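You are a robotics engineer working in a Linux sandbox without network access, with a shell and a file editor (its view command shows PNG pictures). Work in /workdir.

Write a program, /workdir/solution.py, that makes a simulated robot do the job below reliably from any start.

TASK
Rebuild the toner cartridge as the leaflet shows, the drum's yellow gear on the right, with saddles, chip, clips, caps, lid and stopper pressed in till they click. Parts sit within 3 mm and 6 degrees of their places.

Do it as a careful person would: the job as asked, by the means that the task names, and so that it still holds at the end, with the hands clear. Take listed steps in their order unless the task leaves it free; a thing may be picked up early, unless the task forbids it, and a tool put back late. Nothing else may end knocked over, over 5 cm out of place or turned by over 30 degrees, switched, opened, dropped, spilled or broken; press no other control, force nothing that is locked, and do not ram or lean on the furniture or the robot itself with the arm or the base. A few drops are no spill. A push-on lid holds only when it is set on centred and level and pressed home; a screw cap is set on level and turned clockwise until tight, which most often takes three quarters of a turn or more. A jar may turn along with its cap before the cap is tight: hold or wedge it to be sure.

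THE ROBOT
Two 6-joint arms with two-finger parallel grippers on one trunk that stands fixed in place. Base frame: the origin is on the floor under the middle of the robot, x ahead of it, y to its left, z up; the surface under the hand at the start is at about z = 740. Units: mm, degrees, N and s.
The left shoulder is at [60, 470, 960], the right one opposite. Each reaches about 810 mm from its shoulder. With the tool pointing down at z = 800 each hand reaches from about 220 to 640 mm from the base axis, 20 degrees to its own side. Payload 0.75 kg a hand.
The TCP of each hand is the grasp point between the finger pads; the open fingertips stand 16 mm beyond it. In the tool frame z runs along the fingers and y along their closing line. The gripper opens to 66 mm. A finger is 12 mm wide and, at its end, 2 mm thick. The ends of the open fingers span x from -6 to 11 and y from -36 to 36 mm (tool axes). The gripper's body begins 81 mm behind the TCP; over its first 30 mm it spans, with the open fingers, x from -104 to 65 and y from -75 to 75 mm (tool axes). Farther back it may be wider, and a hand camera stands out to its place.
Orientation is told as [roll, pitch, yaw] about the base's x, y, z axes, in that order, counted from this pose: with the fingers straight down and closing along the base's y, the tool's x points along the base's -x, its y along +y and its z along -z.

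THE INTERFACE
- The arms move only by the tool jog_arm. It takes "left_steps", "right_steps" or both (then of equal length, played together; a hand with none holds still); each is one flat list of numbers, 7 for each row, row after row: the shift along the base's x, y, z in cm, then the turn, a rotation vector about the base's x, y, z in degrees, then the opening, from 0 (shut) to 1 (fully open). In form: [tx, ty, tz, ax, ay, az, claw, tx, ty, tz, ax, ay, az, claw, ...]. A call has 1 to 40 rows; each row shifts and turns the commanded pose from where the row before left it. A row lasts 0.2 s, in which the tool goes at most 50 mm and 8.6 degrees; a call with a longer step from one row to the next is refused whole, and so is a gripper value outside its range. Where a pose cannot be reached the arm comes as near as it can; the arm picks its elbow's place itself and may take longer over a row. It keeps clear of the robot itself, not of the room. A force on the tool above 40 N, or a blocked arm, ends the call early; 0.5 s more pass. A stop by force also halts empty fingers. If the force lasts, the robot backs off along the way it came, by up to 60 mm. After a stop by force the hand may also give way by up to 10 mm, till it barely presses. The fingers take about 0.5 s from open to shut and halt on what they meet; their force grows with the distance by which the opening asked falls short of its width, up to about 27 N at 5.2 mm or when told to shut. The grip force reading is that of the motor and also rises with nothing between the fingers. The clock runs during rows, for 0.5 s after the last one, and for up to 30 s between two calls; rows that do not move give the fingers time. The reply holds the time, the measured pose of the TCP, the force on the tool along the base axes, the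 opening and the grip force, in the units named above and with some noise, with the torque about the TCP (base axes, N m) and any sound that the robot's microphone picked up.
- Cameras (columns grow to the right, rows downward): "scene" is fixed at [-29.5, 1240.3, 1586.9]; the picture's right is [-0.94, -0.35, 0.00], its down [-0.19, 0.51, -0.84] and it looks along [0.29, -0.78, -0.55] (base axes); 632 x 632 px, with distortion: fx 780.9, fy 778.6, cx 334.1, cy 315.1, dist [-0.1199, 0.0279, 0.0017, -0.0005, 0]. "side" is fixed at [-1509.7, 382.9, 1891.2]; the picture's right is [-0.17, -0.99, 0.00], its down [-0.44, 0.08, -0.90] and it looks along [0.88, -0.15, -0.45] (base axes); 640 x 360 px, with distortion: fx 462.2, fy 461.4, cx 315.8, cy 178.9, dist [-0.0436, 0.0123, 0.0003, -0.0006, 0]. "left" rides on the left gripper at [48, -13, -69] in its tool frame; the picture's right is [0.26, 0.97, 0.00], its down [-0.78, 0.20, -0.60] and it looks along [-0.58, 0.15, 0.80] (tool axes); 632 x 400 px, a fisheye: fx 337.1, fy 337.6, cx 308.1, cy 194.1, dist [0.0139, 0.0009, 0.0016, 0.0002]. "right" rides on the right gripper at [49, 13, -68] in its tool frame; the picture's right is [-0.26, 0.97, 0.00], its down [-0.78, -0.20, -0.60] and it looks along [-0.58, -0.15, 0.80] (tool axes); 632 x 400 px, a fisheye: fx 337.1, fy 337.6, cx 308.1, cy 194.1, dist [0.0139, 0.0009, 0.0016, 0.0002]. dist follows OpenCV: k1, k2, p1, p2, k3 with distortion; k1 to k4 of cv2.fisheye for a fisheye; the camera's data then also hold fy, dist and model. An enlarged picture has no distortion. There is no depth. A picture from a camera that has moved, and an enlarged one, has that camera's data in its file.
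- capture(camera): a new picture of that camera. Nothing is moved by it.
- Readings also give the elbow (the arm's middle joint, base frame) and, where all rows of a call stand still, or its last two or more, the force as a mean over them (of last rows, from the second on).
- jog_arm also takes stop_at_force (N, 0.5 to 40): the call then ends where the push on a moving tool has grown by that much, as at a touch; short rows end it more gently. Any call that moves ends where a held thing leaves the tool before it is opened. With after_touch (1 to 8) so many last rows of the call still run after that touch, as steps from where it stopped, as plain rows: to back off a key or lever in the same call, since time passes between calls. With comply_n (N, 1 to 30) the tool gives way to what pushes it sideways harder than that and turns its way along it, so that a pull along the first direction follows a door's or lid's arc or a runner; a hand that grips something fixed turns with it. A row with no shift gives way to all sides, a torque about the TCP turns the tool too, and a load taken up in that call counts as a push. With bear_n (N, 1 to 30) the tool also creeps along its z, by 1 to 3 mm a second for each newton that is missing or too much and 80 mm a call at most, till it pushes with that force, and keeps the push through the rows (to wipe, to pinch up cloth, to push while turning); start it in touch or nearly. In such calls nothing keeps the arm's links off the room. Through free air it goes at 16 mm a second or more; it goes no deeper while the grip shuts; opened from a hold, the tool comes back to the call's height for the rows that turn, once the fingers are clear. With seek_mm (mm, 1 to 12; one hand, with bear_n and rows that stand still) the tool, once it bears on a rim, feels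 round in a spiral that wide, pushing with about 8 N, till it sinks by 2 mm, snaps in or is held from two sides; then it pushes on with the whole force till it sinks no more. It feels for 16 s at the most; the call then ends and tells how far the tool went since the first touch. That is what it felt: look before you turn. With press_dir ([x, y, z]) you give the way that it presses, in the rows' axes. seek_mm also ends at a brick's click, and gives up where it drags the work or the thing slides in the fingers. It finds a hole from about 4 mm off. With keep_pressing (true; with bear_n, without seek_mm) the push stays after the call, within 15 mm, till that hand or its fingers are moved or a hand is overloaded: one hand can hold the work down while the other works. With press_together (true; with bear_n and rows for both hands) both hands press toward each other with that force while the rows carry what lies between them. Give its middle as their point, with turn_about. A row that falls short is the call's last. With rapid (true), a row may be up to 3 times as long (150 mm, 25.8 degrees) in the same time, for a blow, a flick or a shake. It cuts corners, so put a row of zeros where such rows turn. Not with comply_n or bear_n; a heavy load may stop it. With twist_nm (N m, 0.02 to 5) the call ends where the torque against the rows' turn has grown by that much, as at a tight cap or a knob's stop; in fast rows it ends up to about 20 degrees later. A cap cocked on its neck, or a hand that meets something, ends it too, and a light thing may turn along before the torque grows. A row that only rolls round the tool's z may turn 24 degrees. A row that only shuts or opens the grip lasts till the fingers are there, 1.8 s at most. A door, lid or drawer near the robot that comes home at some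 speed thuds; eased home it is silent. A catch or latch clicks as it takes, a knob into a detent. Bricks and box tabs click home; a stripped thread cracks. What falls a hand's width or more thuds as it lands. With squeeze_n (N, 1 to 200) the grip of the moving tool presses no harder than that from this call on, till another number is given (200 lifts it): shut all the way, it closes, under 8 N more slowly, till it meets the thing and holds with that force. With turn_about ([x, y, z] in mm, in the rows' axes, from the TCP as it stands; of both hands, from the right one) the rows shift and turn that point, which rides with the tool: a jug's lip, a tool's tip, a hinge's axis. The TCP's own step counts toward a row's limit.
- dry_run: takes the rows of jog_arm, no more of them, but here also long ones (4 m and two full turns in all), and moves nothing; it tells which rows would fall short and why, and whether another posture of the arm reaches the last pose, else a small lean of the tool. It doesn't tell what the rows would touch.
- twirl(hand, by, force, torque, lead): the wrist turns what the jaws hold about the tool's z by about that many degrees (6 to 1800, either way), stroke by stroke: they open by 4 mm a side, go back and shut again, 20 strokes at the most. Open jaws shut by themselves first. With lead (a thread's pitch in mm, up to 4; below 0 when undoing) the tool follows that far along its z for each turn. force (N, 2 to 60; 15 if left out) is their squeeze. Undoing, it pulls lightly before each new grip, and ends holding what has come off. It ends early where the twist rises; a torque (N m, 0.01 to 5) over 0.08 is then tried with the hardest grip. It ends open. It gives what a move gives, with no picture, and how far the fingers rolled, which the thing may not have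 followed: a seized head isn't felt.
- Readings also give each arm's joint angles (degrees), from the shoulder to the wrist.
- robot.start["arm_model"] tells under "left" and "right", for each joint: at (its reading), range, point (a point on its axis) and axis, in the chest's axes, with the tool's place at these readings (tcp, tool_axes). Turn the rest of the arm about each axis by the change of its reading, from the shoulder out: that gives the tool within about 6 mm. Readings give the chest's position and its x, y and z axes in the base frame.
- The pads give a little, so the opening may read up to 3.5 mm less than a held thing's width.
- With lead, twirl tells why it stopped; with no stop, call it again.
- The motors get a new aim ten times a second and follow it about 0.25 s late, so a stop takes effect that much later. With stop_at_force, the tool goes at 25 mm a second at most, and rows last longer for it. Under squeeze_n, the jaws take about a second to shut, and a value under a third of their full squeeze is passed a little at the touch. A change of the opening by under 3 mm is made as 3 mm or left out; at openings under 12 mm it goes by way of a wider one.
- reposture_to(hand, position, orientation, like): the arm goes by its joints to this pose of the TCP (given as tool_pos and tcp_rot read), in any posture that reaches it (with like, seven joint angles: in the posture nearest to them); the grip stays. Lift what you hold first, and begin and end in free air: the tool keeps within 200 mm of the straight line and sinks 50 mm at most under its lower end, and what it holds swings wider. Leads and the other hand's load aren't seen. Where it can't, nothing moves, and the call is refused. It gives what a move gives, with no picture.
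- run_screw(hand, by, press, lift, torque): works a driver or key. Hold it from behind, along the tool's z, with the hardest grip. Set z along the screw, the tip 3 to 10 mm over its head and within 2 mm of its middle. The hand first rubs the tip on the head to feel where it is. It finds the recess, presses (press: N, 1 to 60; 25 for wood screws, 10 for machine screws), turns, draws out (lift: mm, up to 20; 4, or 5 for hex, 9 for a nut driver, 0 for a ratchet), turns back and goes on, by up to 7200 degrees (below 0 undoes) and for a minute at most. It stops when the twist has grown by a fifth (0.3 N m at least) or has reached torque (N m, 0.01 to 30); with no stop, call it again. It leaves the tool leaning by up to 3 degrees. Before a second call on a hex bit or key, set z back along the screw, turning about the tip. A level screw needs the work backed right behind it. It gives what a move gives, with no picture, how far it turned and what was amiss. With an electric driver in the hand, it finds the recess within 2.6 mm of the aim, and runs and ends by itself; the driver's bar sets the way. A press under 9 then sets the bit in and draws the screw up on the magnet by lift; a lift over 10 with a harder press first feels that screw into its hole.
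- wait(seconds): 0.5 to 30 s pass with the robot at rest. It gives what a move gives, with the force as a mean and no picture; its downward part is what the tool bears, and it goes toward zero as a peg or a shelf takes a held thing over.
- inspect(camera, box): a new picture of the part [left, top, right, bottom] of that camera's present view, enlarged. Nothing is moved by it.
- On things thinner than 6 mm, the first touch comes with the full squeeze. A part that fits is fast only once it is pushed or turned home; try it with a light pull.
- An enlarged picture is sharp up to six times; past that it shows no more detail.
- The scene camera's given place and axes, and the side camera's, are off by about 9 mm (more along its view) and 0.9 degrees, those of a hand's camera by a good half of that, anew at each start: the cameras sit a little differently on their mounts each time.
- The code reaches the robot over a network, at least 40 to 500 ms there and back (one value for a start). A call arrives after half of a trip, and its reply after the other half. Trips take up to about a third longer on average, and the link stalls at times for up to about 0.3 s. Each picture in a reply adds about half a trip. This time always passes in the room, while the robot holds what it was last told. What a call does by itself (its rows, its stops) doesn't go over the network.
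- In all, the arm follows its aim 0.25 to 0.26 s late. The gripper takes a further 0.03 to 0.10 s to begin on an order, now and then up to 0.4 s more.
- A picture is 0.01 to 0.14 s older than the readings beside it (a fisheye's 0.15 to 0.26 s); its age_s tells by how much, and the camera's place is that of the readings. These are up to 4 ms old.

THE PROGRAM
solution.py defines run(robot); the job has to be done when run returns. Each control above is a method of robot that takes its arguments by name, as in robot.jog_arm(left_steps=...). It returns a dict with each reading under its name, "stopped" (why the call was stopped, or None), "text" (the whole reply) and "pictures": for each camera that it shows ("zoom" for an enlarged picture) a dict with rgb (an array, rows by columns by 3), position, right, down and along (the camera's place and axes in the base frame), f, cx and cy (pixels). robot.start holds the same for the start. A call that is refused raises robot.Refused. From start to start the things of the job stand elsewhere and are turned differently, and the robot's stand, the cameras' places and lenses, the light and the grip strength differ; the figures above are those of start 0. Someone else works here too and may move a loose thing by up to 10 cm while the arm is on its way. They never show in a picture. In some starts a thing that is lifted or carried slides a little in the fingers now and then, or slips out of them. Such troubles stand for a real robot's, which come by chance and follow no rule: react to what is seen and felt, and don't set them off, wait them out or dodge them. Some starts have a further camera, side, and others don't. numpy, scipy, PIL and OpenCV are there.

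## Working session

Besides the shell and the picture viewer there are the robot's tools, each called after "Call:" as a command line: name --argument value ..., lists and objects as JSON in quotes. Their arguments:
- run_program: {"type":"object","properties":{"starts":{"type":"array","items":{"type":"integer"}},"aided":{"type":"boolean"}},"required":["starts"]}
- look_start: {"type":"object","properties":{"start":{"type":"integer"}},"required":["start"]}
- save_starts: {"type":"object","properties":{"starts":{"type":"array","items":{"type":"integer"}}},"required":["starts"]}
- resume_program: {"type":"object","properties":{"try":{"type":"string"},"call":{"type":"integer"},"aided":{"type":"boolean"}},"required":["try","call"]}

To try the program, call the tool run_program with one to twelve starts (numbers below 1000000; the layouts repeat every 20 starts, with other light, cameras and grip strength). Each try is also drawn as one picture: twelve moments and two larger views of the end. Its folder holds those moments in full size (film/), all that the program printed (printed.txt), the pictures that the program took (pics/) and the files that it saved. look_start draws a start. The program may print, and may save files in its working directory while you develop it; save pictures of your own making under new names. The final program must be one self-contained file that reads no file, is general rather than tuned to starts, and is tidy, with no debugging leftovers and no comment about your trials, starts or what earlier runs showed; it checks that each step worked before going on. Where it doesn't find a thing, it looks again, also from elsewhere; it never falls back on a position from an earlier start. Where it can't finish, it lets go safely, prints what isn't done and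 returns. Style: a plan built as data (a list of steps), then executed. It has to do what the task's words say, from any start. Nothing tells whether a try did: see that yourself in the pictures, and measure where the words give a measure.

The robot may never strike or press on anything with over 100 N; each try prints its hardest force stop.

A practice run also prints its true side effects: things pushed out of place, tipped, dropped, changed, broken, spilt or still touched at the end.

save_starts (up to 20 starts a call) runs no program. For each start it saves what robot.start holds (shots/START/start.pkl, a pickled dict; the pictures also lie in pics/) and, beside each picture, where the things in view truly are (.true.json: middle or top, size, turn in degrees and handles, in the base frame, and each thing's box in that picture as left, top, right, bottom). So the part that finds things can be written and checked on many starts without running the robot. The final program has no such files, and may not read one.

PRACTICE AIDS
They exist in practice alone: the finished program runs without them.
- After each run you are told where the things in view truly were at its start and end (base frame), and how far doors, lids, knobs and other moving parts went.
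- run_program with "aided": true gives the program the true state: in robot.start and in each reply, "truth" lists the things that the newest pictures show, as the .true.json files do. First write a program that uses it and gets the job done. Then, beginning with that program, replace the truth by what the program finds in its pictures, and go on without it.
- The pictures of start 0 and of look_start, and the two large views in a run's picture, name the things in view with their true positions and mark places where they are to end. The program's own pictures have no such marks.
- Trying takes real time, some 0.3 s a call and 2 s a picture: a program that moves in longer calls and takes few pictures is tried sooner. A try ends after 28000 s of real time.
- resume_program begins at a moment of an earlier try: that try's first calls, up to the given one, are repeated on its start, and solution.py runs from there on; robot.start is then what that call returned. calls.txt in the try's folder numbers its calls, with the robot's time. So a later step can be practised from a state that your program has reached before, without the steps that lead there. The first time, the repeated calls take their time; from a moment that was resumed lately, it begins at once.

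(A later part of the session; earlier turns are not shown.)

```bash
cd /workdir; cat dev/src/60*.py dev/src/70*.py
```

```text
# ---------------------------------------------------------------- moving about and looking

FURNITURE = [Body(Solid([piece], 200), np.eye(4)) for piece in (
    box(150, 1000, -1000, 1000, 600, TABLE), box(-400, 175, -700, 700, 600, 840), box(765, 1000, -1000, 1000, 600, 1000))]
UNKNOWN = Body(Solid([prism(1, -400, 400, [(560, TABLE), (800, TABLE), (800, 990), (620, 990)])], 200), np.eye(4))
FOOTPRINT = Solid([box(-132, 132, -61, 58.5, 0, 47), box(-86, -54, -77, -61, 0, 47)], 20)
DOWN = turn(Y * 180)


class Rig:
    """Both arms among the things on the table."""

    def __init__(self, robot, parts):
        self.robot = robot
        self.arms = [Arm(robot, 'left'), Arm(robot, 'right')]
        self.arms[0].twin, self.arms[1].twin = self.arms[::-1]
        self.shell, self.parts = Part('shell'), parts
        self.rack, self.background = Part('rack'), [UNKNOWN]
        self.edge = self.place = None

    def things(self, but=()):
        """The bodies of all that has been found, held things too."""
        for arm in self.arms:
            if arm.held:
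                arm.held.pose = arm.tool @ inv(arm.grasp)
        for part in self.parts:
            if part.fitted:
                part.pose = self.shell.pose @ part.seat
        return [p.body for p in [self.shell, self.rack, *self.parts] if p.pose is not None and p not in but]

    def obstacles(self, but=()):
        return FURNITURE + self.background + self.things(but)

    def clear(self, arm, path, margin):
        """Whether the arm, with what it holds, keeps that far from everything along a path of joint angles."""
        other = arm.twin
        around = self.obstacles([arm.held]) + [b._replace(margin=b.margin + 25) for b in other.bodies(other.angles, other.gap)]
        for q in path:
            movers = arm.bodies(q, max(arm.gap, arm.opening))
            if arm.held:
                load = Body(arm.held.solid, arm.forward(q) @ inv(arm.grasp))
                if touches([load], movers[3:]):
                    return False
                movers.append(load)
            if touches(movers, around, margin):
                return False
        return True

    def route(self, arm, goal):
        """A path of joint angles through free air to a tool pose, or None."""
        start, end = arm.angles, arm.solve(goal)
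        for rise, fall in ((0, 0), (6, 6), (0, 12), (12, 0), (12, 12), (22, 22), (35, 35)):
            stops = [start, *([start - np.eye(6)[1] * rise] if rise else []), *([end - np.eye(6)[1] * fall] if fall else []), end]
            legs = list(zip(stops, stops[1:]))
            checks = [q for a, b in legs for q in arm.sweep(a, b, 18)]
            away = [q for q in checks if np.abs(q - start).max() > 2.5]
            if min(q[1] for q in stops) > LOWEST[1] - 5 and self.clear(arm, away[::4] + away, 7):
                return [q for a, b in legs for q in arm.sweep(a, b, 20 if arm.held else 32)]

    def travel(self, arm, goal):
        path = self.route(arm, goal)
        if path is None and not self.parked(arm.twin):
            self.park(arm.twin)
            path = self.route(arm, goal)
        if path is None:
            raise Trouble('there is no free way for the %s arm' % arm.hand)
        self.drive(arm, path)

    def drive(self, arm, path):
        stopped = arm.follow(path)
        if stopped:
            raise Trouble('the %s arm was stopped: %s' % (arm.hand, stopped))

    def parking(self, arm):
        return shift(300, -450 * arm.side, 960) @ DOWN

    def parked(self, arm):
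        return np.linalg.norm(step_between(arm.tool, self.parking(arm))) < 40

    def park(self, arm):
        if not self.parked(arm):
            path = self.route(arm, self.parking(arm))
            self.drive(arm, path or arm.sweep(arm.angles, arm.angles - np.eye(6)[1] * 15) + arm.sweep(
                arm.angles - np.eye(6)[1] * 15, arm.solve(self.parking(arm))))

    def screens(self, arm, tool, but):
        """What may stand in the view of an arm's camera."""
        other = arm.twin
        others = [b._replace(margin=b.margin + 3) for b in other.bodies(other.angles, other.gap)]
        return fingers(tool, arm.gap, 1.5) + others + [b._replace(margin=0.7) for b in self.things(but)]

    def shoot(self, arm, points=None, but=()):
        """A picture from an arm's camera, enlarged to take in the points if there are any; but: what is looked at."""
        camera = arm.tool @ arm.mount
        if points is None:
            picture = self.robot.capture(camera=arm.hand)['pictures'][arm.hand]
        else:
            size = np.array(arm.lens['rgb'].shape[1::-1])
            uv = np.clip(pixels(arm.lens, apply(inv(camera), points)), 0, size)
            least = max(105, 60 * arm.lens['f'] / np.linalg.norm(np.mean(points, 0) - camera[:3, 3]))
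            half = np.minimum(max(np.ptp(uv, axis=0).max(), least), size) / 2
            middle = np.clip((uv.min(0) + uv.max(0)) / 2, half, size - half)
            frame = [int(v) for v in (*(middle - half), *(middle + half))]
            picture = self.robot.inspect(camera=arm.hand, box=frame)['pictures']['zoom']
        return Shot(picture, camera, self.screens(arm, arm.tool, but))

    def viewpoints(self, arm, target, distances, leans):
        """Tool poses within reach whose camera has the target in front of it, with their strain."""
        ray = apply(arm.mount @ turn(X * 11), Z) - arm.mount[:3, 3]
        spins = about(Z, 20) @ turn(X * 180) @ upright(ray) @ shift(-arm.mount[:3, 3])
        poses = np.concatenate([shift(target) @ turn(Z * side) @ turn(Y * lean) @ shift(Z * distance) @ spins
                                for distance in distances for lean in leans for side in range(0, 360, 30 if lean else 360)])
        strain = arm.strain(poses)
        return poses[strain < np.inf], strain[strain < np.inf]

    def share_seen(self, arm, tool, points, but):
        view = View(arm.lens, tool @ arm.mount, self.screens(arm, tool, but))
        return view.sees(points).mean()

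    def face(self, arms, points, distances, leans, but=(), dislike=None, enough=0.95):
        """Bring one of the arms to where its camera sees the points; returns that arm, or None."""
        target, options = points.mean(0), []
        for arm in arms:
            poses, cost = self.viewpoints(arm, target, distances, leans)
            cost += np.abs(arm.solve(poses) - arm.angles) @ [1, 1, 1, 1, 1, 0.5] / 400
            cost += dislike(arm, poses) if dislike else 0
            options += [(c, arm, pose) for c, pose in zip(cost, poses)]
        options.sort(key=lambda option: option[0])
        for need in (enough, 0.75 * enough, 0.4 * enough):
            for _, arm, pose in options[:400]:
                if self.share_seen(arm, pose, points, but) >= need and self.clear(arm, [arm.solve(pose)], 25):
                    self.travel(arm, pose)
                    return arm
# ---------------------------------------------------------------- calibrating and finding

# The shell's pose in the frame of an arm's camera, at these joint readings.
Sight = namedtuple('Sight', 'arm reading local')


def grid_over(middle, half_x, half_y):
    return middle + np.array([(x * half_x, y * half_y, 0) for x in (-1, 0, 1) for y in (-1, 0, 1)])


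def bounds(solid, pose, margin=0.0):
    return apply(pose, list(product(*zip(solid.low - margin, solid.high + margin))))


class Senses(Rig):
    """The rig, able to learn its own errors and to find the things."""

    def measure_mount(self, arm):
        """Find where the camera truly sits on the hand, from the look of the fingers."""
        edges = FingerEdges(arm.gap)
        for attempt in range(4):
            tool = arm.tool
            shot = self.shoot(arm, apply(tool, edges.rows[::8, :3]))
            shot.screens = []
            ray = unit(apply(tool, edges.middle) - shot.eye)
            guesses = slide(edges, [shift(ray * d) @ tool for d in range(-15, 16, 3)], shot, 16, ray)
            seen, found = max((fit(edges, pose, [shot], (9, 9, 9, 0.4, 0.4, 0.4), 2.5, tool) for pose in guesses[:3]),
                              key=lambda result: result[1])
            LOG('mount', arm.hand, found, (inv(seen) @ shot.camera)[:3, 3] - arm.mount[:3, 3])
            if found > 0.75:
                arm.mount = arm.seen_mount = inv(seen) @ shot.camera
                return
            self.travel(arm, shift(60, 70 * arm.side, 0) @ tool)
        raise Trouble('the %s camera does not show the fingers' % arm.hand)

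    def scan(self, low, high, times):
        """Wide pictures that show each spot of this stretch of the table so many times, as far as they can."""
        def spots(pitch):
            return np.array([(low[0] + (high[0] - low[0]) * u, low[1] + (high[1] - low[1]) * v, TABLE)
                             for u in spaced(high[0] - low[0], pitch) for v in spaced(high[1] - low[1], pitch)])

        cells, options, shots = spots(30), [], []
        for arm, spot in product(self.arms, spots(130)):
            poses, strain = self.viewpoints(arm, spot, (330,), (0, 20))
            for pose in thinned(poses[strain < 1], 14):
                view = View(arm.lens, pose @ arm.mount, fingers(pose, FULL_GAP, 4))
                options.append((arm, pose, view.sees(cells) & (unit(view.eye - cells)[:, 2] > 0.68)))
        wanted, chosen = np.full(len(cells), times), []
        while options and len(chosen) < 14:
            arm, pose, seen = options.pop(np.argmax([(wanted[seen] ** 2).sum() for _, _, seen in options]))
            if (wanted[seen] ** 2).sum() < max(2, len(cells) / 60):
                break
            if not touches(arm.bodies(arm.solve(pose), FULL_GAP), self.obstacles(), 20):
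                wanted = np.maximum(wanted - seen, 0)
                chosen.append((arm, pose))
        for arm in self.arms:
            for pose in sorted((pose for a, pose in chosen if a is arm), key=lambda pose: arm.solve(pose)[5]):
                self.travel(arm, pose)
                shots.append(self.shoot(arm, but=[self.shell, self.rack, *self.parts]))
            self.park(arm)
        return shots

    def shell_in(self, shot, guesses, doubt):
        """The shell's pose as one shot has it when the camera's own is doubt mm off, and how well it fits."""
        solid = self.shell.solid
        ray = unit(apply(guesses[0], solid.middle) - shot.eye)
        spread = (-1, -0.5, 0, 0.5, 1) if doubt > 6 else (0,)
        guesses = [shift(ray * far * doubt / 2) @ moved_about(pose, apply(pose, solid.middle), np.r_[0, 0, 0, ray * roll * doubt / 7])
                   for pose in guesses for far in spread for roll in spread]
        fits = [fit(solid, pose, [shot], (20, 20, 20, 5, 5, 5), 5) for pose in slide(solid, guesses, shot, doubt + 5, ray)[:4]]
        pose, _ = max(fits, key=lambda result: result[1], default=(guesses[0], 0))
        return fit(solid, pose, [shot], (20, 20, 20, 5, 5, 5), 2.5)

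    def shell_anywhere(self, arm):
        """Find the shell wherever it stands in the view of an arm's camera."""
        shell = self.shell
        _, pose = sightings(shell.kind, shell.kind.rests[0], [self.shoot(arm)], 1)[0]
        shot = self.shoot(arm, bounds(shell.solid, pose, 25))
        flipped = moved_about(pose, apply(pose, shell.solid.middle), np.r_[0, 0, 0, 0, 0, 180])
        return max((self.shell_in(shot, [guess], 35) for guess in (pose, flipped)), key=lambda result: result[1])

    def calibrate(self):
        """Find the joints' offsets and the shell, from pictures of the shell in many postures."""
        shell, (left, right), sights = self.shell, self.arms, []
        for arm in self.arms:
            self.park(arm)
        for arm in self.arms:
            self.measure_mount(arm)
        shell.pose = None
        shell.pose = sightings(shell.kind, shell.kind.rests[0], self.scan((330, -300), (680, 300), 1), 1)[0][1]
        for arm, wanted in ((left, 7), (right, 7), (left, 8)):
            failed = []
            while (good := sum(sight.arm is arm for sight in sights)) < wanted:
                def sameness(arm, poses):
                    postures = failed + [sight.reading for sight in sights if sight.arm is arm]
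                    gaps = [np.linalg.norm((arm.solve(poses) - q) / (25, 30, 40, 45, 40, 90), axis=1) for q in postures]
                    return sum(4 * np.exp(-gap ** 2 / 3) for gap in gaps)

                self.face([arm], apply(shell.pose, grid_over(Z * 25, 110, 45)), (240, 300), (0, 20, 35, 48) if good else (0, 20, 30),
                          [shell], sameness, 0.75)
                shot = self.shoot(arm, bounds(shell.solid, shell.pose, 10 if good > 2 else 30))
                pose, found = self.shell_in(shot, [shell.pose], (45, 30, 20, 10)[min(good, 3)]) if sights else (None, 0)
                if found < 0.5:
                    pose, found = self.shell_anywhere(arm)
                LOG('calib', arm.hand, found, arm.angles, step_between(shell.pose, pose))
                if found < 0.5:
                    failed.append(arm.reading)
                    if len(failed) > 4:
                        raise Trouble('the %s camera cannot make out the shell' % arm.hand)
                    continue
                sights.append(Sight(arm, arm.reading, inv(shot.camera) @ pose))
                if self.solve_offsets(sights, pose) > 6:
                    raise Trouble('the shell has been moved')
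            self.park(arm)

    def solve_offsets(self, sights, latest):
        """Set the joint offsets, the cameras' slight turns and the shell's pose that explain the sights best.
        Returns the worst misfit in mm."""
        def unpack(x):
            errors = {arm: (e[:6], moved_about(arm.seen_mount, FingerEdges.middle, np.r_[0, 0, 0, e[6:]]))
                      for arm, e in zip(self.arms, x[3:].reshape(2, 9))}
            return shift(x[0], x[1], TABLE) @ turn(Z * x[2]), errors

        def misfits(pose, errors):
            return np.array([step_between(pose, arm.forward(reading + errors[arm][0]) @ errors[arm][1] @ local)
                             for arm, reading, local in sights])

        def residuals(x):
            seen = misfits(*unpack(x)) / (0.7, 0.7, 0.7, 0.25, 0.25, 0.2)
            soften = (1 + (seen ** 2).sum(1, keepdims=True) / 12) ** -0.35
            return np.r_[(seen * soften).ravel(), x[3:] / np.tile((0.6, 0.8, 0.8, 2, 2, 3, 0.2, 0.2, 0.2), 2)]

        start = np.r_[latest[:2, 3], heading(latest[:, 0]), np.ravel([np.r_[arm.offset, 0, 0, 0] for arm in self.arms])]
        self.shell.pose, errors = unpack(least_squares(residuals, start).x)
        for arm in self.arms:
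            arm.offset, arm.mount = errors[arm]
        LOG('  solved', [a.offset for a in self.arms], np.linalg.norm(misfits(self.shell.pose, errors)[:, :3], axis=1).max(), np.sqrt((misfits(self.shell.pose, errors) ** 2).mean(0)))
        return np.linalg.norm(misfits(self.shell.pose, errors)[:, :3], axis=1).max()

    def survey(self):
        """Find the table's edge, the rack, the parts, and whatever else stands at the back."""
        shots = self.scan((180, -580), (740, 580), 2)
        DUMP('survey', shots)
        view = chart(shots, TABLE, ['table', 'shade'])
        bare = np.median(view['table'][:80, 60:-60], axis=1)
        self.edge = CORNER[0] + CELL * (3 + np.argmax(np.cumsum(0.4 - bare)))
        self.background = [UNKNOWN._replace(pose=shift(self.shell.middle[0] - 480, 0, 0))]
        _, self.rack.pose = sightings(self.rack.kind, self.rack.kind.rests[0], shots, 1)[0]
        self.rack.pose, found = fit(self.rack.solid, self.rack.pose, shots, (8, 8, 0.1, 0.05, 0.05, 4), 10)
        LOG('edge', self.edge, 'rack', self.rack.middle, found)
        for part in self.parts[::-1]:
            if part.kind.long:
                self.search(part, shots)
        self.outline_background(view['table'] + view['shade'] < 0.4)
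        for part in self.parts:
            if not part.kind.long:
                self.search(part, shots)

    def outline_background(self, covered):
        """What covers the back of the table and is no thing of the job is kept clear of, as a wall."""
        cells = table_cells(TABLE + 2)
        for solid, pose, _ in self.things():
            local = apply(inv(pose), cells)
            covered &= ((local < solid.low - 28) | (local > solid.high + 28)).any(1).reshape(CELLS)
        crowded = covered.reshape(CELLS[0] // 8, 8, -1, 8).mean((1, 3)) > 0.45
        corners = [(x, y) for x, y in CORNER + 8 * CELL * np.argwhere(crowded) if x > 520 and abs(y) < 480]
        fronts = {y: min(x for x, beside in corners if abs(beside - y) < 30) for _, y in corners}
        pieces = [prism(1, y, y + 20, [(x - 10, TABLE), (900, TABLE), (900, 990), (x + 40, 990)]) for y, x in fronts.items()]
        self.background = [Body(Solid(pieces, 200), np.eye(4))] if pieces else []
        LOG('background', {int(y): int(x) for y, x in sorted(fronts.items())[::3]})

    def search(self, part, shots):
        """Look closely at the likeliest places in these shots till the part is found there."""
        kind, part.pose = part.kind, None
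        cells = table_cells(TABLE + 2)
        allowed = (cells[:, 0] > self.edge) & (cells[:, 0] < 760) & (np.abs(cells[:, 1]) < 580)
        for solid, pose, _ in [] if kind.long else self.background:
            allowed[allowed] = solid.depth(apply(inv(pose), cells[allowed])) > 20
        known = self.things([self.rack])
        candidates = [s for rest in kind.rests[:2] for s in sightings(kind, rest, shots, 4, known, allowed.reshape(CELLS))]
        tried = []
        for score, pose in sorted(candidates, key=lambda candidate: -candidate[0]):
            if kind.long:
                pose = self.laid(kind, pose, shots)
            middle = apply(pose, kind.solid.middle)
            if score > 0.08 and len(tried) < 4 and all(np.linalg.norm(middle - t) > 12 for t in tried):
                tried.append(middle)
                part.pose = pose
                LOG('candidate', kind.name, score, middle)
                if self.examine(part):
                    return True
                part.pose = None
        return False

    def examine(self, part):
        """Take a close look at where the part should lie; whether it is there."""
        long = part.kind.long
        arm = self.face(self.arms, bounds(part.solid, part.pose, 2 if long else 12), (260, 320) if long else (170, 210),
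                        (0, 15, 30) if long else (20, 32), [part], enough=0.85 if long else 0.99)
        return arm is not None and self.recognise(part, self.shoot(arm, bounds(part.solid, part.pose, 20), [part]), 14)

    def recognise(self, part, shot, reach, anyhow=True):
        """Fit the part to a shot as it lay or, if it may lie anyhow, in the way of lying that fits best."""
        kind, solid = part.kind, part.solid
        turned = [moved_about(part.pose, part.middle, np.r_[0, 0, 0, 0, 0, a]) for a in (0, -3, 3, 180, 177, 183)]
        groups = [turned[:3], turned[3:]] if kind.long else [turned[:1]] + [
            [shift(*part.middle[:2], 0) @ pose for pose in kind.turnings(rest, 140 / solid.radius)] for rest in kind.rests]
        slack = (5, 5, 0.4, 0.15, 0.15, 3 if kind.long else 8)
        results = [fit(solid, part.pose, [shot], slack, 3)]
        for guesses in groups if anyhow else groups[:1]:
            results += [fit(solid, pose, [shot], slack, 4 if kind.long else 2)
                        for pose in slide(solid, guesses, shot, reach)[:1 if kind.long else 4]]
        found, colour, pose = max(((found, shot.colour_match(solid, pose), pose) for pose, found in results),
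                                  key=lambda result: result[0] + 0.6 * result[1])
        LOG('  recognise', kind.name, found, colour, apply(pose, solid.middle), pose[2, :3], round(heading(pose[:, 0])), np.sort([r[1] for r in results])[::-1][:6])
        DUMP('recognise', (kind.name, shot, part.pose, pose))
        if found > (0.45 if kind.long else 0.6) and colour > 0.15:
            part.pose = pose
            return True
        return False

    def laid(self, kind, pose, shots):
        """Fit a long part to wide shots. A roller lies on the rack or on the table, or leans from one to the other."""
        if kind.rolls:
            pose, _ = fit(kind.solid, pose, shots, (8, 8, 6, 3, 3, 3), 8)
            over = (np.abs(apply(inv(self.rack.pose) @ pose, np.outer(np.linspace(-110, 110, 11), X))[:, :2]) < (87, 106)).all(1)
            if over.any() and over.sum() < 6:
                return pose
            pose = shift(*pose[:2, 3], 0) @ turn(Z * heading(pose[:, 0])) @ kind.rests[int(over.any())]
        return fit(kind.solid, pose, shots, (8, 8, 0.1, 0.05, 0.05, 3), 8)[0]

    def find_shell(self):
        """Take a close look at the shell where it should stand."""
        shell = self.shell
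        shell.pose = shift(*shell.pose[:2, 3], TABLE) @ turn(Z * heading(shell.pose[:, 0]))
        arm = self.face(self.arms, apply(shell.pose, grid_over(Z * 25, 120, 55)), (260, 320), (0, 15), [shell])
        pose, found = self.shell_in(self.shoot(arm, bounds(shell.solid, shell.pose, 20)), [shell.pose], 10)
        LOG('find shell', found, step_between(shell.pose, pose))
        if found < 0.45:
            raise Trouble('the shell is not where it was')
        shell.pose = shift(*pose[:2, 3], TABLE) @ turn(Z * heading(pose[:, 0]))
```

```bash
cd /workdir; cat dev/src/75*.py dev/src/80*.py dev/src/90*.py
```

```text
# ---------------------------------------------------------------- choosing how to take a thing and where to leave it

PLAY, BACK, LIFT = 7.0, 45.0, 50.0
TRANSFER_COST = 1.5

Grasps = namedtuple('Grasps', 'poses tips widths costs')
# An arm takes a thing at one pose and leaves it at another; grasp is the tool's pose in the thing's frame.
Transfer = namedtuple('Transfer', 'arm grasp width start end final')


@cache
def grasps_of(kind):
    """All the ways to hold a kind of thing: poses and fingertip corners by symmetry and grasp."""
    poses, widths, costs = [], [], []
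    angles = 7.5 * (np.arange(-6, 7) if kind.long else np.arange(48))
    for (middle, closing, width), angle, (depth, shallow) in product(kind.grips, angles, ((0, 0.5), (2, 0.25), (4.5, 0.05), (8, 0))):
        tip = shift(middle) @ turn(Z * 90 * closing[0]) @ turn(Y * (180 + angle)) @ shift(Z * depth)
        for pose in tip @ TWICE @ shift(-3, 0, -16):
            if (depth > 2 or not kind.long) and not touches(fingers(pose @ shift(Z * 1.2), width + 1), [Body(kind.solid, np.eye(4))]):
                poses.append(pose)
                widths.append(width)
                costs.append(shallow + (middle[0] / 70) ** 2 + 0.2 * (width != kind.grips[0][2]))
    corners = np.array([[(x, k * (width + PLAY) / 2, 16, 1) for x in (-1.8, 7.8) for k in (-1, 1)] for width in widths])
    poses = kind.same[:, None] @ np.array(poses)
    return Grasps(poses, poses[..., :3, :] @ corners.transpose(0, 2, 1), widths, np.array(costs))


class Stand:
    """A pose at which a thing may be taken or left, and what each hold (an arm and a grasp) costs there."""

    def __init__(self, arms, kind, pose, around, tight=False, detour=0.0):
        self.arms, self.pose, self.around, self.tight = arms, pose, around, tight
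        self.grasps, self.checked = grasps_of(kind), set()
        up = pose[2, :3]
        lean = np.degrees(np.arccos(np.clip(-self.grasps.poses[..., :3, 2] @ up, -1, 1)))
        usable = (lean < 56) & ((up @ self.grasps.tips).min(-1) + pose[2, 3] > TABLE + 1.2)
        tools = pose @ self.grasps.poses[usable]
        glance = np.degrees(np.arccos(np.clip(tools[:, 2, :3] @ (0.47, 0, -0.88), -1, 1)))
        awkward = (1.0 if tight else 0.6) * ((lean[usable] / 45) ** 2 + np.maximum(glance / 35 - 1.2, 0) ** 2)
        self.costs = np.full((len(arms), *usable.shape), np.inf, 'f4')
        for arm, costs in zip(arms, self.costs):
            strains = arm.strain(np.array([tools, shift(Z * LIFT) @ tools, tools @ shift(-Z * BACK)]))
            costs[usable] = awkward + (1, 0.2, 0.2) @ strains
        self.costs += self.grasps.costs + detour / 2000
        self.best = self.costs.min(1).ravel()

    def choice(self, hold):
        """The indices of the arm, the best symmetry and the grasp."""
        k, g = divmod(hold, len(self.grasps.widths))
        return k, self.costs[k, :, g].argmin(), g

    def confirm(self, hold):
        """Whether the hand has room for that hold; if it has not, the choice is struck out."""
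        k, s, g = self.choice(hold)
        play, near = (2, 0.3) if self.tight else (PLAY, 1)
        arm, tool, gap = self.arms[k], self.pose @ self.grasps.poses[s, g], self.grasps.widths[g] + play
        ways = [(tool, near), (tool @ shift(-Z * 12), near), (shift(Z * 12) @ tool, near),
                (tool @ shift(-Z * BACK), 8), (shift(Z * LIFT) @ tool, 8)]
        if (k, s, g) in self.checked or not any(touches(arm.bodies(arm.solve(pose), gap), self.around, margin) for pose, margin in ways):
            self.checked.add((k, s, g))
            return True
        self.costs[k, s, g] = np.inf
        self.best[hold] = self.costs[k, :, g].min()
        return False


def cheapest_chain(start, spots, end, direct):
    """The cost and the (stand, hold) pairs of the best way from start to end, over two spots at most."""
    table = np.array([spot.best for spot in spots])
    while True:
        onward, links = [end.best], []
        for _ in range(2 if spots else 0):
            take = table + onward[-1]
            leave = table + (take.min(1) + TRANSFER_COST)[:, None]
            onward.append(leave.min(0))
            links.append((leave, take))
        totals = start.best + np.array(onward)
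        totals[0] += 0 if direct else np.inf
        stops, hold = np.unravel_index(totals.argmin(), totals.shape)
        if totals.min() == np.inf:
            return np.inf, []
        chain, visited = [(start, hold)], []
        for leave, take in links[:stops][::-1]:
            k = leave[:, hold].argmin()
            chain += [(spots[k], hold), (spots[k], take[k].argmin())]
            hold = take[k].argmin()
            visited.append(k)
        chain.append((end, hold))
        if all(stand.confirm(hold) for stand, hold in chain[::-1]):
            return totals.min(), chain
        for k in visited:
            table[k] = spots[k].best


class Planner(Senses):
    """The rig, able to work out how a thing gets to its place."""

    def assembly(self, pose):
        """The shell with what is fitted to it, were it at that pose."""
        return [Body(self.shell.solid, pose)] + [Body(part.solid, pose @ part.seat) for part in self.parts if part.fitted]

    def workplace(self):
        """Where the shell should stand for both arms to reach all of it; as it is, if that is nearly as good."""
        def cost(place):
            track = self.track(place)
            ends = [self.rack, *(part for part in self.parts if part.kind.long and not part.fitted)]
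            return (((place[0, 3] - max(405, self.edge + 125)) / 25) ** 2 + (place[1, 3] / 50) ** 2
                    + sum(20 if part is self.rack else 4 for part in ends if touches([part.body], track, 8)))

        pose = self.shell.pose
        facing = 90 * np.sign(heading(pose[:, 0]))
        best = min((shift(x, y, TABLE) @ turn(Z * facing) for x in range(400, 451, 10) if x > self.edge + 100
                    for y in range(-110, 111, 10)), key=cost)
        return pose if cost(pose) + ((heading(pose[:, 0]) - facing) / 10) ** 2 < cost(best) + 2 else best

    def track(self, place):
        """The room that the shell sweeps on its way to a place."""
        step = step_between(self.shell.pose, place)
        return [Body(FOOTPRINT, nudge(self.shell.pose, step * share)) for share in np.linspace(0, 1, 4)]

    def spots(self, part):
        """Poses on the free table at which a part may be put down."""
        kind, around = part.kind, self.things([part]) + self.background + self.track(self.place)
        cells = np.array([(x, y, TABLE + 3) for x in np.arange(self.edge + 28, 600, 15) for y in range(-480, 481, 15)
                          if np.hypot(x - 60, abs(y) - 470) < 680])
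        room = np.min([solid.depth(apply(inv(pose), cells)) for solid, pose, _ in around], 0)
        chosen = []
        for k in np.argsort(-np.minimum(room, 40) + np.abs(cells[:, 1]) / 20):
            if room[k] > 28 and len(chosen) < 30 and all(np.linalg.norm(cells[k] - other) > 50 for other in chosen):
                chosen.append(cells[k])
        rests = kind.rests[:1 if kind.long else 2]
        poses = [shift(*cell[:2], 0) @ pose for cell in chosen for rest in rests for pose in kind.turnings(rest, 22.5)]
        return [pose for pose in poses if bounds(part.solid, pose)[:, 0].min() > self.edge + 10
                and not touches([Body(part.solid, pose)], around, 15)]

    def next_transfer(self, part, direct=True):
        """The first transfer on the best way from where a part lies to its seat."""
        kind, shell = part.kind, self.place
        around = self.obstacles([part])
        start = Stand(self.arms, kind, part.pose, around, tight=touches([part.body], [Body(FOOTPRINT, self.shell.pose)]))
        end = Stand(self.arms, kind, shift(Z * part.drop) @ shell @ part.seat, around if direct else FURNITURE + self.assembly(shell), tight=True)
        cost, chain = cheapest_chain(start, [], end, direct)
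        if cost > TRANSFER_COST + 1:
            spots = [Stand(self.arms, kind, pose, around, detour=sum(np.linalg.norm((pose - s.pose)[:2, 3]) for s in (start, end)))
                     for pose in self.spots(part)]
            cost, chain = cheapest_chain(start, spots, end, direct)
        if not chain:
            raise Trouble('no grasp takes the %s from where it lies to its place' % kind.name)
        LOG('plan', kind.name, cost, ' '.join('%s(%d,%d,up%d)%d°w%d=%.1f' % ('LR'[s.choice(h)[0]], *s.pose[:2, 3], np.abs(s.pose[2, :3]).argmax(), round(np.degrees(np.arccos(min(1, -(s.pose @ s.grasps.poses[s.choice(h)[1:]])[2, 2])))), s.grasps.widths[s.choice(h)[2]], s.best[h]) for s, h in chain))
        return self.transfer_of(kind, chain)

    def transfer_of(self, kind, chain):
        (start, hold), (end, _) = chain[:2]
        (k, s, g), (_, t, _) = start.choice(hold), end.choice(hold)
        grasp = start.grasps.poses[s, g]
        pose = end.pose @ kind.same[t] @ inv(kind.same[s])
        return Transfer(self.arms[k], grasp, start.grasps.widths[g], start.pose, pose, len(chain) == 2)
# ---------------------------------------------------------------- taking, leaving and fitting

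STILL = [np.zeros(6)]
TIP = np.array([[3, 0, 14.0]])


class Hands(Planner):
    """The rig, able to move things."""

    def grip(self, arm, opening):
        arm.opening = opening
        arm.play(STILL * 3)

    def room(self, part, tool, width):
        """How wide the fingers may open round a part there."""
        around = self.obstacles([part])
        return width + next((play for play in (10, 7, 5) if not touches(fingers(tool, width + play), around, 1)), 3.5)

    def move(self, arm, goal, pace=8.0):
        self.drive(arm, arm.line(arm.tool, goal, pace))

    def settle(self, arm, goal, points, within):
        """Correct the arm till the points, which ride with the tool, are about where the goal has them."""
        log = []
        for _ in range(8):
            miss = np.linalg.norm((apply(goal, points) - apply(arm.tool, points)) * (1, 1, 0.5), axis=1).max()
            log.append(round(float(miss), 1))
            if miss < within:
                break
            self.drive(arm, [arm.solve(goal)])
        LOG('    settle', log, step_between(arm.tool, goal))

    def feel(self, arm, goal, force):
        """Go to the goal slowly, but stop at a touch; returns how far short of it the fingertips are."""
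        way = unit(goal[:3, 3] - arm.tool[:3, 3])
        stopped = arm.follow(arm.line(arm.tool, goal, 4), stop_at_force=force)
        short = (apply(goal, TIP) - apply(arm.tool, TIP))[0]
        LOG('    feel', stopped, short, SAID(arm.reply))
        return short @ way

    def take(self, part, transfer):
        """Close the hand on a part, after a last look at it from just above."""
        arm, grasp, planned = transfer.arm, transfer.grasp, part.pose
        self.park(arm.twin)
        arm.opening = self.room(part, planned @ grasp, transfer.width)
        self.travel(arm, planned @ grasp @ shift(-Z * BACK))
        if not self.recognise(part, self.shoot(arm, bounds(part.solid, planned, 12)), 6, anyhow=False):
            raise Trouble('the %s is not where it was' % part.name)
        goal = part.pose @ grasp
        LOG('  take', part.name, arm.hand, arm.opening, step_between(planned @ grasp, goal))
        self.move(arm, goal @ shift(-Z * 20))
        self.settle(arm, goal @ shift(-Z * 20), TIP, 1.2)
        if self.feel(arm, goal, 12) > 3:
            self.move(arm, goal @ shift(-Z * BACK))
            raise Trouble('the fingers met something beside the %s' % part.name)
        self.settle(arm, goal, TIP, 1.0)
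        self.grip(arm, 0)
        LOG('    gripped', arm.gap, transfer.width, step_between(goal, arm.tool))
        if not transfer.width - 3.5 < arm.gap < transfer.width + 2:
            self.release(arm, part, transfer.width)
            raise Trouble('the fingers missed the %s' % part.name)
        arm.held, arm.grasp = part, grasp

    def release(self, arm, part, width):
        self.things()
        arm.held = None
        self.grip(arm, self.room(part, arm.tool, width))
        self.move(arm, arm.tool @ shift(-Z * 15), 4)
        self.move(arm, arm.tool @ shift(Z * (15 - BACK)))

    def lift(self, arm):
        self.move(arm, shift(Z * LIFT) @ arm.tool, 6)
        self.things()
        part = arm.held
        self.find_in_hand(arm, [self.shoot(arm, bounds(part.solid, part.pose, 8))])

    def find_in_hand(self, arm, shots):
        """See how the held part sits between the fingers."""
        part, tool = arm.held, arm.tool
        expected = tool @ inv(arm.grasp)
        pose, found = fit(part.solid, expected, shots, (2.5, 0.7, 1.5, 1.5, 4, 1.5), 3, axes=tool[:3, :3])
        LOG('    in hand', part.name, found, step_between(inv(tool) @ expected @ shift(part.solid.middle), inv(tool) @ pose @ shift(part.solid.middle)), arm.gap)
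        DUMP('hand', [(part.name, shot, expected, pose) for shot in shots])
        if found < 0.35:
            raise Trouble('the %s cannot be made out in the hand' % part.name)
        arm.grasp = inv(pose) @ tool

    def put_down(self, part, transfer):
        arm = transfer.arm
        self.travel(arm, shift(Z * LIFT) @ transfer.end @ arm.grasp)
        self.things()
        self.find_in_hand(arm, [self.shoot(arm, bounds(part.solid, part.pose, 8))])
        goal = transfer.end @ arm.grasp
        self.move(arm, shift(Z * 8) @ goal)
        self.settle(arm, shift(Z * 8) @ goal, apply(inv(arm.grasp), bounds(part.solid, np.eye(4))), 2.0)
        self.feel(arm, shift(-Z * 1.0) @ goal, 6)
        self.release(arm, part, transfer.width)
        part.pose = shift(*(part.middle - apply(transfer.end, part.solid.middle))[:2], 0) @ transfer.end

    def shell_seen(self, shot):
        """The shell's pose as a shot has it."""
        pose, found = fit(self.shell.solid, self.shell.pose, [shot], (4, 4, 0.7, 0.2, 0.2, 1), 3)
        LOG('    shell', found, step_between(self.shell.pose, pose))
        DUMP('shell', ('shell', shot, self.shell.pose, pose))
        if found < 0.3:
            raise Trouble('the shell is not where it was')
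        return pose

    def watch(self, part, eyes):
        """Shots of a part at the shell from these arms, and the shell's pose as the first has it and the rest are set to."""
        self.things()
        shots = [self.shoot(eye, bounds(part.solid, part.pose, 10 if part.kind.long else 28)) for eye in eyes]
        seen = [self.shell_seen(shot) for shot in shots]
        for shot, pose in zip(shots, seen):
            shot.camera = seen[0] @ inv(pose) @ shot.camera
        return shots, seen[0]

    def observer(self, arm, part):
        """Bring the other arm's camera to watch the part; a list of that arm, if it can."""
        self.things()
        own = unit(part.middle - (arm.tool @ arm.mount)[:3, 3])

        def alike(other, poses):
            return 2 * (unit(part.middle - (poses @ other.mount)[:, :3, 3]) @ own) ** 2

        ends = part.solid.skin[np.abs(part.solid.skin[:, 0]) > 85] if part.kind.long else part.solid.skin
        top = apply(part.pose, thinned(ends, 24))
        other = self.face([arm.twin], top, (260, 320) if part.kind.long else (170, 230), (15, 30, 45), [part], alike, 0.8)
        return [other] if other else []

    def insert(self, part, transfer):
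        """Bring the held part to its seat, press it home if it is one that clicks, and let go."""
        arm, seat = transfer.arm, inv(self.place) @ transfer.end
        shell, eyes = self.shell.pose, [arm]
        ends = np.array([part.solid.middle + X * k * (part.solid.high[0] if part.kind.long else 0) for k in (-1, 1)])

        def above(height):
            return shift(Z * (height - part.drop)) @ shell @ seat @ arm.grasp

        self.travel(arm, above(LIFT))
        for height in (part.entry + 8, part.entry + 2.5, part.entry + 2.5):
            shots, shell = self.watch(part, eyes)
            self.find_in_hand(arm, shots)
            miss = apply(arm.tool @ inv(arm.grasp), ends) - apply(shell @ seat, ends)
            LOG('  over seat', miss.ravel())
            if len(eyes) > 1 and np.abs(miss[:, :2]).max() < 0.5 and miss[:, 2].max() + part.drop < part.entry + 4:
                break
            self.move(arm, above(height), 6)
            self.settle(arm, above(height), apply(inv(arm.grasp), ends), 1.5 if height > part.entry + 5 else 0.5)
            if height > part.entry + 5:
                eyes += self.observer(arm, part)
        self.feel(arm, above(part.drop - 0.5), 8)
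        LOG('  down', (apply(arm.tool @ inv(arm.grasp), ends) - apply(shell @ seat, ends)).ravel())
        if part.clicks:
            self.press(arm)
            LOG('  pressed', (apply(arm.tool @ inv(arm.grasp), ends) - apply(shell @ seat, ends)).ravel())
        self.release(arm, part, transfer.width)
        shots, shell = self.watch(part, eyes)
        pose, found = fit(part.solid, shell @ seat @ shift(-Z * part.drop), shots, (2, 2, 2, 3, 3, 3), 3)
        LOG('  seated', found, step_between(shell @ seat @ shift(-Z * part.drop), pose))
        DUMP('seated', [(part.name, shot, shell @ seat @ shift(-Z * part.drop), pose) for shot in shots])
        part.fitted = True

    def press(self, arm):
        """Push down ever harder till there is a click; whether there was."""
        for force in (8, 14, 20):
            if 'click' in arm.reply['text']:
                break
            stopped = arm.play(STILL * 8, bear_n=force, press_dir=[0, 0, -1])
            LOG('    press', force, stopped, arm.reply[arm.hand + '_contact_force'], SAID(arm.reply))
        return 'click' in arm.reply['text']

    def carry(self, part, direct=True):
        """Make the next transfer of a part on its way to its seat."""
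        transfer = self.next_transfer(part, direct)
        self.take(part, transfer)
        self.lift(transfer.arm)
        (self.insert if transfer.final else self.put_down)(part, transfer)

    def position_shell(self):
        """Slide the shell to where both arms reach it, after clearing its way."""
        shell, self.place = self.shell, self.workplace()
        LOG('workplace', shell.pose[:3, 3], self.place[:3, 3])
        if self.place is shell.pose:
            return
        for part in self.parts:
            if not part.fitted and touches([part.body], self.track(self.place), 10):
                self.carry(part, direct=False)
        around = self.obstacles([shell, *(part for part in self.parts if part.fitted)])
        start, end = (Stand(self.arms, shell.kind, pose, around + self.assembly(pose)[1:]) for pose in (shell.pose, self.place))
        _, chain = cheapest_chain(start, [], end, True)
        if not chain:
            raise Trouble('no grasp slides the shell')
        transfer = self.transfer_of(shell.kind, chain)
        self.take(shell, transfer)
        self.move(transfer.arm, self.place @ transfer.grasp, 6)
        self.release(transfer.arm, shell, transfer.width)
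        self.find_shell()
        self.place = shell.pose
# ---------------------------------------------------------------- the job

def leaflet():
    """The parts in the leaflet's order: kind, seat in the shell, height of entry, and whether it clicks."""
    return [
        Part('chip', (-69.85, -69.05, 4), 8, clicks=True),
        Part('white saddle', (-108, -27.95, 4), 5, clicks=True),
        Part('blue saddle', (108, -27.95, 4), 5, clicks=True),
        Part('charge roller', (0, -27.95, 16.5), 8.5),
        Part('developer roller', (0, 4.15, 27), 20),
        Part('drum', (0, -16.9, 32), 20, drop=5),
        Part('auger', (0, 39.2, 16), 19, drop=6),
        Part('lid', (0, 38.7, 27), 5, clicks=True),
        Part('wiper', (0, -48.5, 29.8), 11.2),
        Part('stopper', (85, 38.7, 30), 6, clicks=True),
        Part('cap', (-127.5, -8.35, 40), 7, clicks=True),
        Part('cap', (127.5, -8.35, 40), 7, clicks=True),
        Part('clip', (-112, -48.5, 31.8), 9.2, clicks=True),
        Part('clip', (112, -48.5, 31.8), 9.2, clicks=True),
        Part('cover', (0, -8.35, 44.8), 8.2),
    ]
```

```bash
cd /workdir; grep -v "calib\|solved\|mount" runs/023_start16/log.txt | cut -c1-330 | tail -110
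```

```text
[151]     gripped 13.0 14 [-0.81 -0.19  1.47 -0.07  0.14  0.  ]
[153]     in hand blue saddle 0.83 [-0.31  0.29  0.55  0.13 -0.09 -0.06] 13.0
[155]     in hand blue saddle 0.86 [-0.22  0.1   0.42  0.07  0.25 -0.14] 13.0
[156]     settle [1.6] [-0.12  1.25 -1.64  0.17  0.06 -0.11]
[157]     feel stopped in row 8 (left hand): the force on the tool changed by as much as was asked; the commanded pose now lies on the row's line, as far along as the tool got [ 0.64  0.48 -1.45] ["stopped in row 8 (left hand): the force on the tool changed by as much as was asked; the commanded pose now lies on the row's line, 
[160] plan cap 5.14 R(324,-45,up0)0°w52=0.1 R(213,45,up0)0°w52=0.2 L(213,45,up0)38°w52=1.2 L(391,-127,up2)52°w52=2.1
[165]   recognise cap 0.87 0.96 [315.88 -44.51 745.65] [ 1. -0.  0.] -6 [0.87 0.85]
[165]   take cap right 62 [ 0.97 -0.74 -0.11  0.01  0.02 -0.15]
[167]     settle [2.1, 1.1] [-0.6  -0.78  0.5  -0.35  0.01  0.08]
[168]     feel None [ 1.45  3.   -0.03] []
[170]     settle [3.3, 2.1, 0.6] [ 0.45 -0.   -0.65  0.03 -0.04  0.09]
[171]     gripped 51.5 52 [-0.18  0.51  0.73  0.16 -0.01 -0.09]
[173]     in hand cap 0.74 [-0.   -0.34  0.89 -0.19 -2.39 -0.15] 51.5
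[176]     in hand cap 0.76 [ 0.02  0.06 -0.25  0.06  1.25 -0.01] 51.5
[179]     settle [2.6, 2.8, 0.9] [-0.71  0.13 -0.21 -0.06  0.17 -0.33]
[180]     feel stopped in row 3 (right hand): the force on the tool changed by as much as was asked; the commanded pose now lies on the row's line, as far along as the tool got [-0.45  0.43 -7.73] ["stopped in row 3 (right hand): the force on the tool changed by as much as was asked; the commanded pose now lies on the row's line
[188]   recognise shell 0.68 0.98 [448.82  17.12 764.09] [-0. -0.  1.] -91 [0.68 0.68]
[188]   take shell left 12.7 [-0.3  -0.56  0.44  0.02  0.06 -0.14]
[189]     settle [0.8] [ 0.71  0.24  0.81 -0.13 -0.04  0.1 ]
[190]     feel None [-1.27  0.19  0.39] []
[192]     settle [1.3, 1.6, 0.9] [-0.54 -0.23  1.39  0.06  0.17 -0.07]
[193]     gripped 2.5 2.7 [-0.28  0.71 -1.07  0.14  0.13  0.02]
[199] find shell 0.62 [-0.34 -0.03  0.73 -0.21  0.29  0.14]
[199] STATE 3
[199] plan chip 6.6 L(257,-27,up1)38°w20=2.4 L(222,119,up2)53°w20=2.4 L(222,119,up2)8°w20=0.2 L(333,69,up2)8°w20=0.1
[202]   recognise chip 0.82 0.97 [258.88 -17.84 743.96] [-0. -1.  0.] -2 [0.82 0.81]
[202]   take chip left 30 [ 0.62 -1.34 -0.01  0.02  0.01 -0.21]
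[203]     settle [0.5] [-0.22  0.32 -0.39  0.07 -0.12 -0.31]
[204]     feel None [-0.79 -1.28  0.28] []
[209]     settle [1.5, 1.2, 1.3, 2.2, 1.7, 0.4] [-0.02 -0.36 -0.14 -0.04 -0.19 -0.36]
[210]     gripped 18.7 20 [-0.33  0.86 -0.07  0.34  0.27  0.1 ]
[212]     in hand chip 0.82 [ 0.36  0.51  0.44 -0.42  2.6  -0.34] 18.7
[216]     in hand chip 0.98 [ 0.39 -0.17 -0.89  0.4  -2.33  0.22] 18.7
[217]     settle [0.6] [ 0.13 -0.41  0.67 -0.09 -0.13 -0.24]
[218]     feel stopped in row 4 (left hand): the force on the tool changed by as much as was asked; the commanded pose now lies on the row's line, as far along as the tool got [-0.37 -0.29 -4.33] ["stopped in row 4 (left hand): the force on the tool changed by as much as was asked; the commanded pose now lies on the row's line, 
[221] plan chip 0.16 L(223,120,up2)8°w20=0.1 L(333,69,up2)8°w20=0.1
[223]   recognise chip 0.86 0.64 [223.02 120.26 751.03] [ 0. -0.  1.] 112 [0.86 0.86]
[223]   take chip left 30 [-0.34 -0.03  0.03  0.01 -0.   -0.14]
[225]     settle [3.1, 1.0] [-0.    0.8  -1.04  0.34  0.27  0.35]
[226]     feel None [ 0.44 -1.12  1.61] []
[228]     settle [1.5, 2.7, 0.6] [ 0.34  0.53 -0.36  0.03  0.19  0.14]
[229]     gripped 18.7 20 [-0.65 -0.15  0.47  0.11 -0.02 -0.16]
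[231]     in hand chip 0.93 [ 0.14  0.28 -0.56  0.25 -1.9  -0.02] 18.7
[234]     shell 0.83 [ 1.27  0.75  0.31 -0.01 -0.06  0.05]
[234]     in hand chip 0.98 [ 0.55 -0.21 -0.67  0.06  1.14 -0.17] 18.7
[234]   over seat [-1.86 -0.16 48.14 -1.86 -0.16 48.14]
[235]     settle [0.5] [ 0.04  0.17 -0.89  0.23 -0.1  -0.27]
[236]     shell 0.79 [ 0.82  1.24  0.29 -0.01 -0.01 -0.01]
[236]     in hand chip 0.95 [ 0.06 -0.07 -0.22  0.07 -0.28  0.05] 18.7
[236]   over seat [ 0.2  -0.87 17.06  0.2  -0.87 17.06]
[239]     settle [1.6, 0.5, 0.3] [ 0.16 -0.23 -0.08 -0.19  0.02 -0.04]
[240]     shell 0.82 [ 0.76  0.51  0.26 -0.02 -0.   -0.09]
[240]     in hand chip 0.97 [ 0.05  0.   -0.08  0.04 -0.31  0.04] 18.7
[240]   over seat [-0.26  0.9  10.68 -0.26  0.9  10.68]
[249]     settle [1.7, 2.1, 1.3, 1.0, 1.0, 0.8, 1.6, 1.6] [ 0.04  0.98 -0.62  0.25 -0.05 -0.12]
[250]     feel stopped in row 5 (left hand): the force on the tool changed by as much as was asked; the commanded pose now lies on the row's line, as far along as the tool got [-0.49  1.55 -9.82] ["stopped in row 5 (left hand): the force on the tool changed by as much as was asked; the commanded pose now lies on the row's line, 
[250]   down [ 0.49 -1.56  9.32  0.49 -1.56  9.32]
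[251]     press 8 None [-2.5, 3.5, 9.3] []
[252]     press 14 None [-3.7, 4.5, 16.6] []
[253]     press 20 None [-4.3, 5.5, 20.9] []
[253]   pressed [ 4.66 -7.88  8.93  4.66 -7.88  8.93]
[257]     shell 0.79 [ 0.18  1.92  0.41 -0.04 -0.01 -0.01]
[257]   seated 0.25 [-0.17 -0.07 -0.18 -0.49 -1.37  0.41]
[257] STATE 4
[257] plan white saddle 5.56 R(304,121,up0)38°w14=1.7 R(374,108,up2)52°w14=3.8
[262]   recognise white saddle 0.84 0.98 [303.35 112.87 746.02] [ 1.  0. -0.] -61 [0.84 0.84]
[262]   take white saddle right 24 [-0.15 -1.    0.    0.   -0.    0.36]
[265]     settle [2.9, 1.3, 0.9] [-0.33  0.7   0.65  0.38  0.01  0.03]
[266]     feel None [ 0.52 -1.87 -1.42] []
[269]     settle [2.1, 1.4, 1.7, 0.7] [ 0.55  0.4   0.15  0.17 -0.01 -0.12]
[270]     gripped 13.0 14 [-0.5   0.23  0.24  0.06  0.13  0.06]
[272]     in hand white saddle 0.89 [ 0.63 -0.34  0.19  0.54  0.26  0.43] 13.0
[276]     shell 0.31 [ 1.13  1.8  -0.18 -0.03 -0.03  0.22]
[276]     in hand white saddle 0.88 [ 0.24  0.07 -0.33 -0.28  0.18 -0.15] 13.0
[276]   over seat [-1.53 -1.56 52.34 -1.53 -1.56 52.34]
[278]     settle [1.9, 0.9] [-0.68 -0.47  0.25 -0.13  0.03  0.22]
[282]     shell 0.65 [0.33 2.47 1.06 0.23 0.02 0.09]
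[282]     shell 0.73 [ 1.13  2.41  0.11 -0.08 -0.04 -0.09]
[282]     in hand white saddle 0.84 [ 0.47  0.16 -1.01  0.24  0.63 -0.22] 13.0
[282]   over seat [ 1.47 -1.26 11.96  1.47 -1.26 11.96]
[285]     settle [0.7, 1.9, 0.5] [ 0.41 -0.07  0.21 -0.06 -0.15  0.03]
[287]     shell 0.67 [ 0.5   1.35  0.83  0.26 -0.01  0.29]
[287]     shell 0.74 [ 0.58  2.44  0.3  -0.08  0.   -0.16]
[287]     in hand white saddle 0.72 [ 0.27  0.08 -0.57  0.07 -0.62 -0.18] 13.0
[287]   over seat [-0.28  0.69  7.61 -0.28  0.69  7.61]
[290]     settle [1.0, 1.6, 0.2] [ 0.01 -0.19  0.01 -0.1   0.04 -0.13]
[291]     feel stopped in row 5 (right hand): the force on the tool changed by as much as was asked; the commanded pose now lies on the row's line, as far along as the tool got [-1.62 -0.53 -5.76] ["stopped in row 5 (right hand): the force on the tool changed by as much as was asked; the commanded pose now lies on the row's line
[291]   down [1.65 0.55 5.27 1.65 0.55 5.27]
[292]     press 8 None [-3.7, -5.5, 9.9] []
[293]     press 14 None [-5.3, -7.3, 14.9] []
[294]     press 20 None [-5.0, -7.4, 21.1] []
[294]   pressed [ 8.39 13.48  4.92  8.39 13.48  4.92]
[299]     shell 0.19 [-0.25 -0.05  0.38  0.09 -0.03  0.3 ]
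[299] 1567, in fit_part
    while not p.fitted: r.carry(p); r.place = r.shell.pose
                        ~~~~~~~^^^
  File "solution.py", line 1463, in carry
    (self.insert if transfer.final else self.put_down)(part, transfer)
    ~~~~~~~~~~~~~~~~~~~~~~~~~~~~~~~~~~~~~~~~~~~~~~~~~~^^^^^^^^^^^^^^^^
  File "solution.py", line 1443, in insert
    shots, shell = self.watch(part, eyes)
                   ~~~~~~~~~~^^^^^^^^^^^^
  File "solution.py", line 1398, in watch
    seen = [self.shell_seen(shot) for shot in shots]
            ~~~~~~~~~~~~~~~^^^^^^
  File "solution.py", line 1391, in shell_seen
    raise Trouble('the shell is not where it was')
<run_path>.Trouble: the shell is not where it was

[299] cpu 62.84
```

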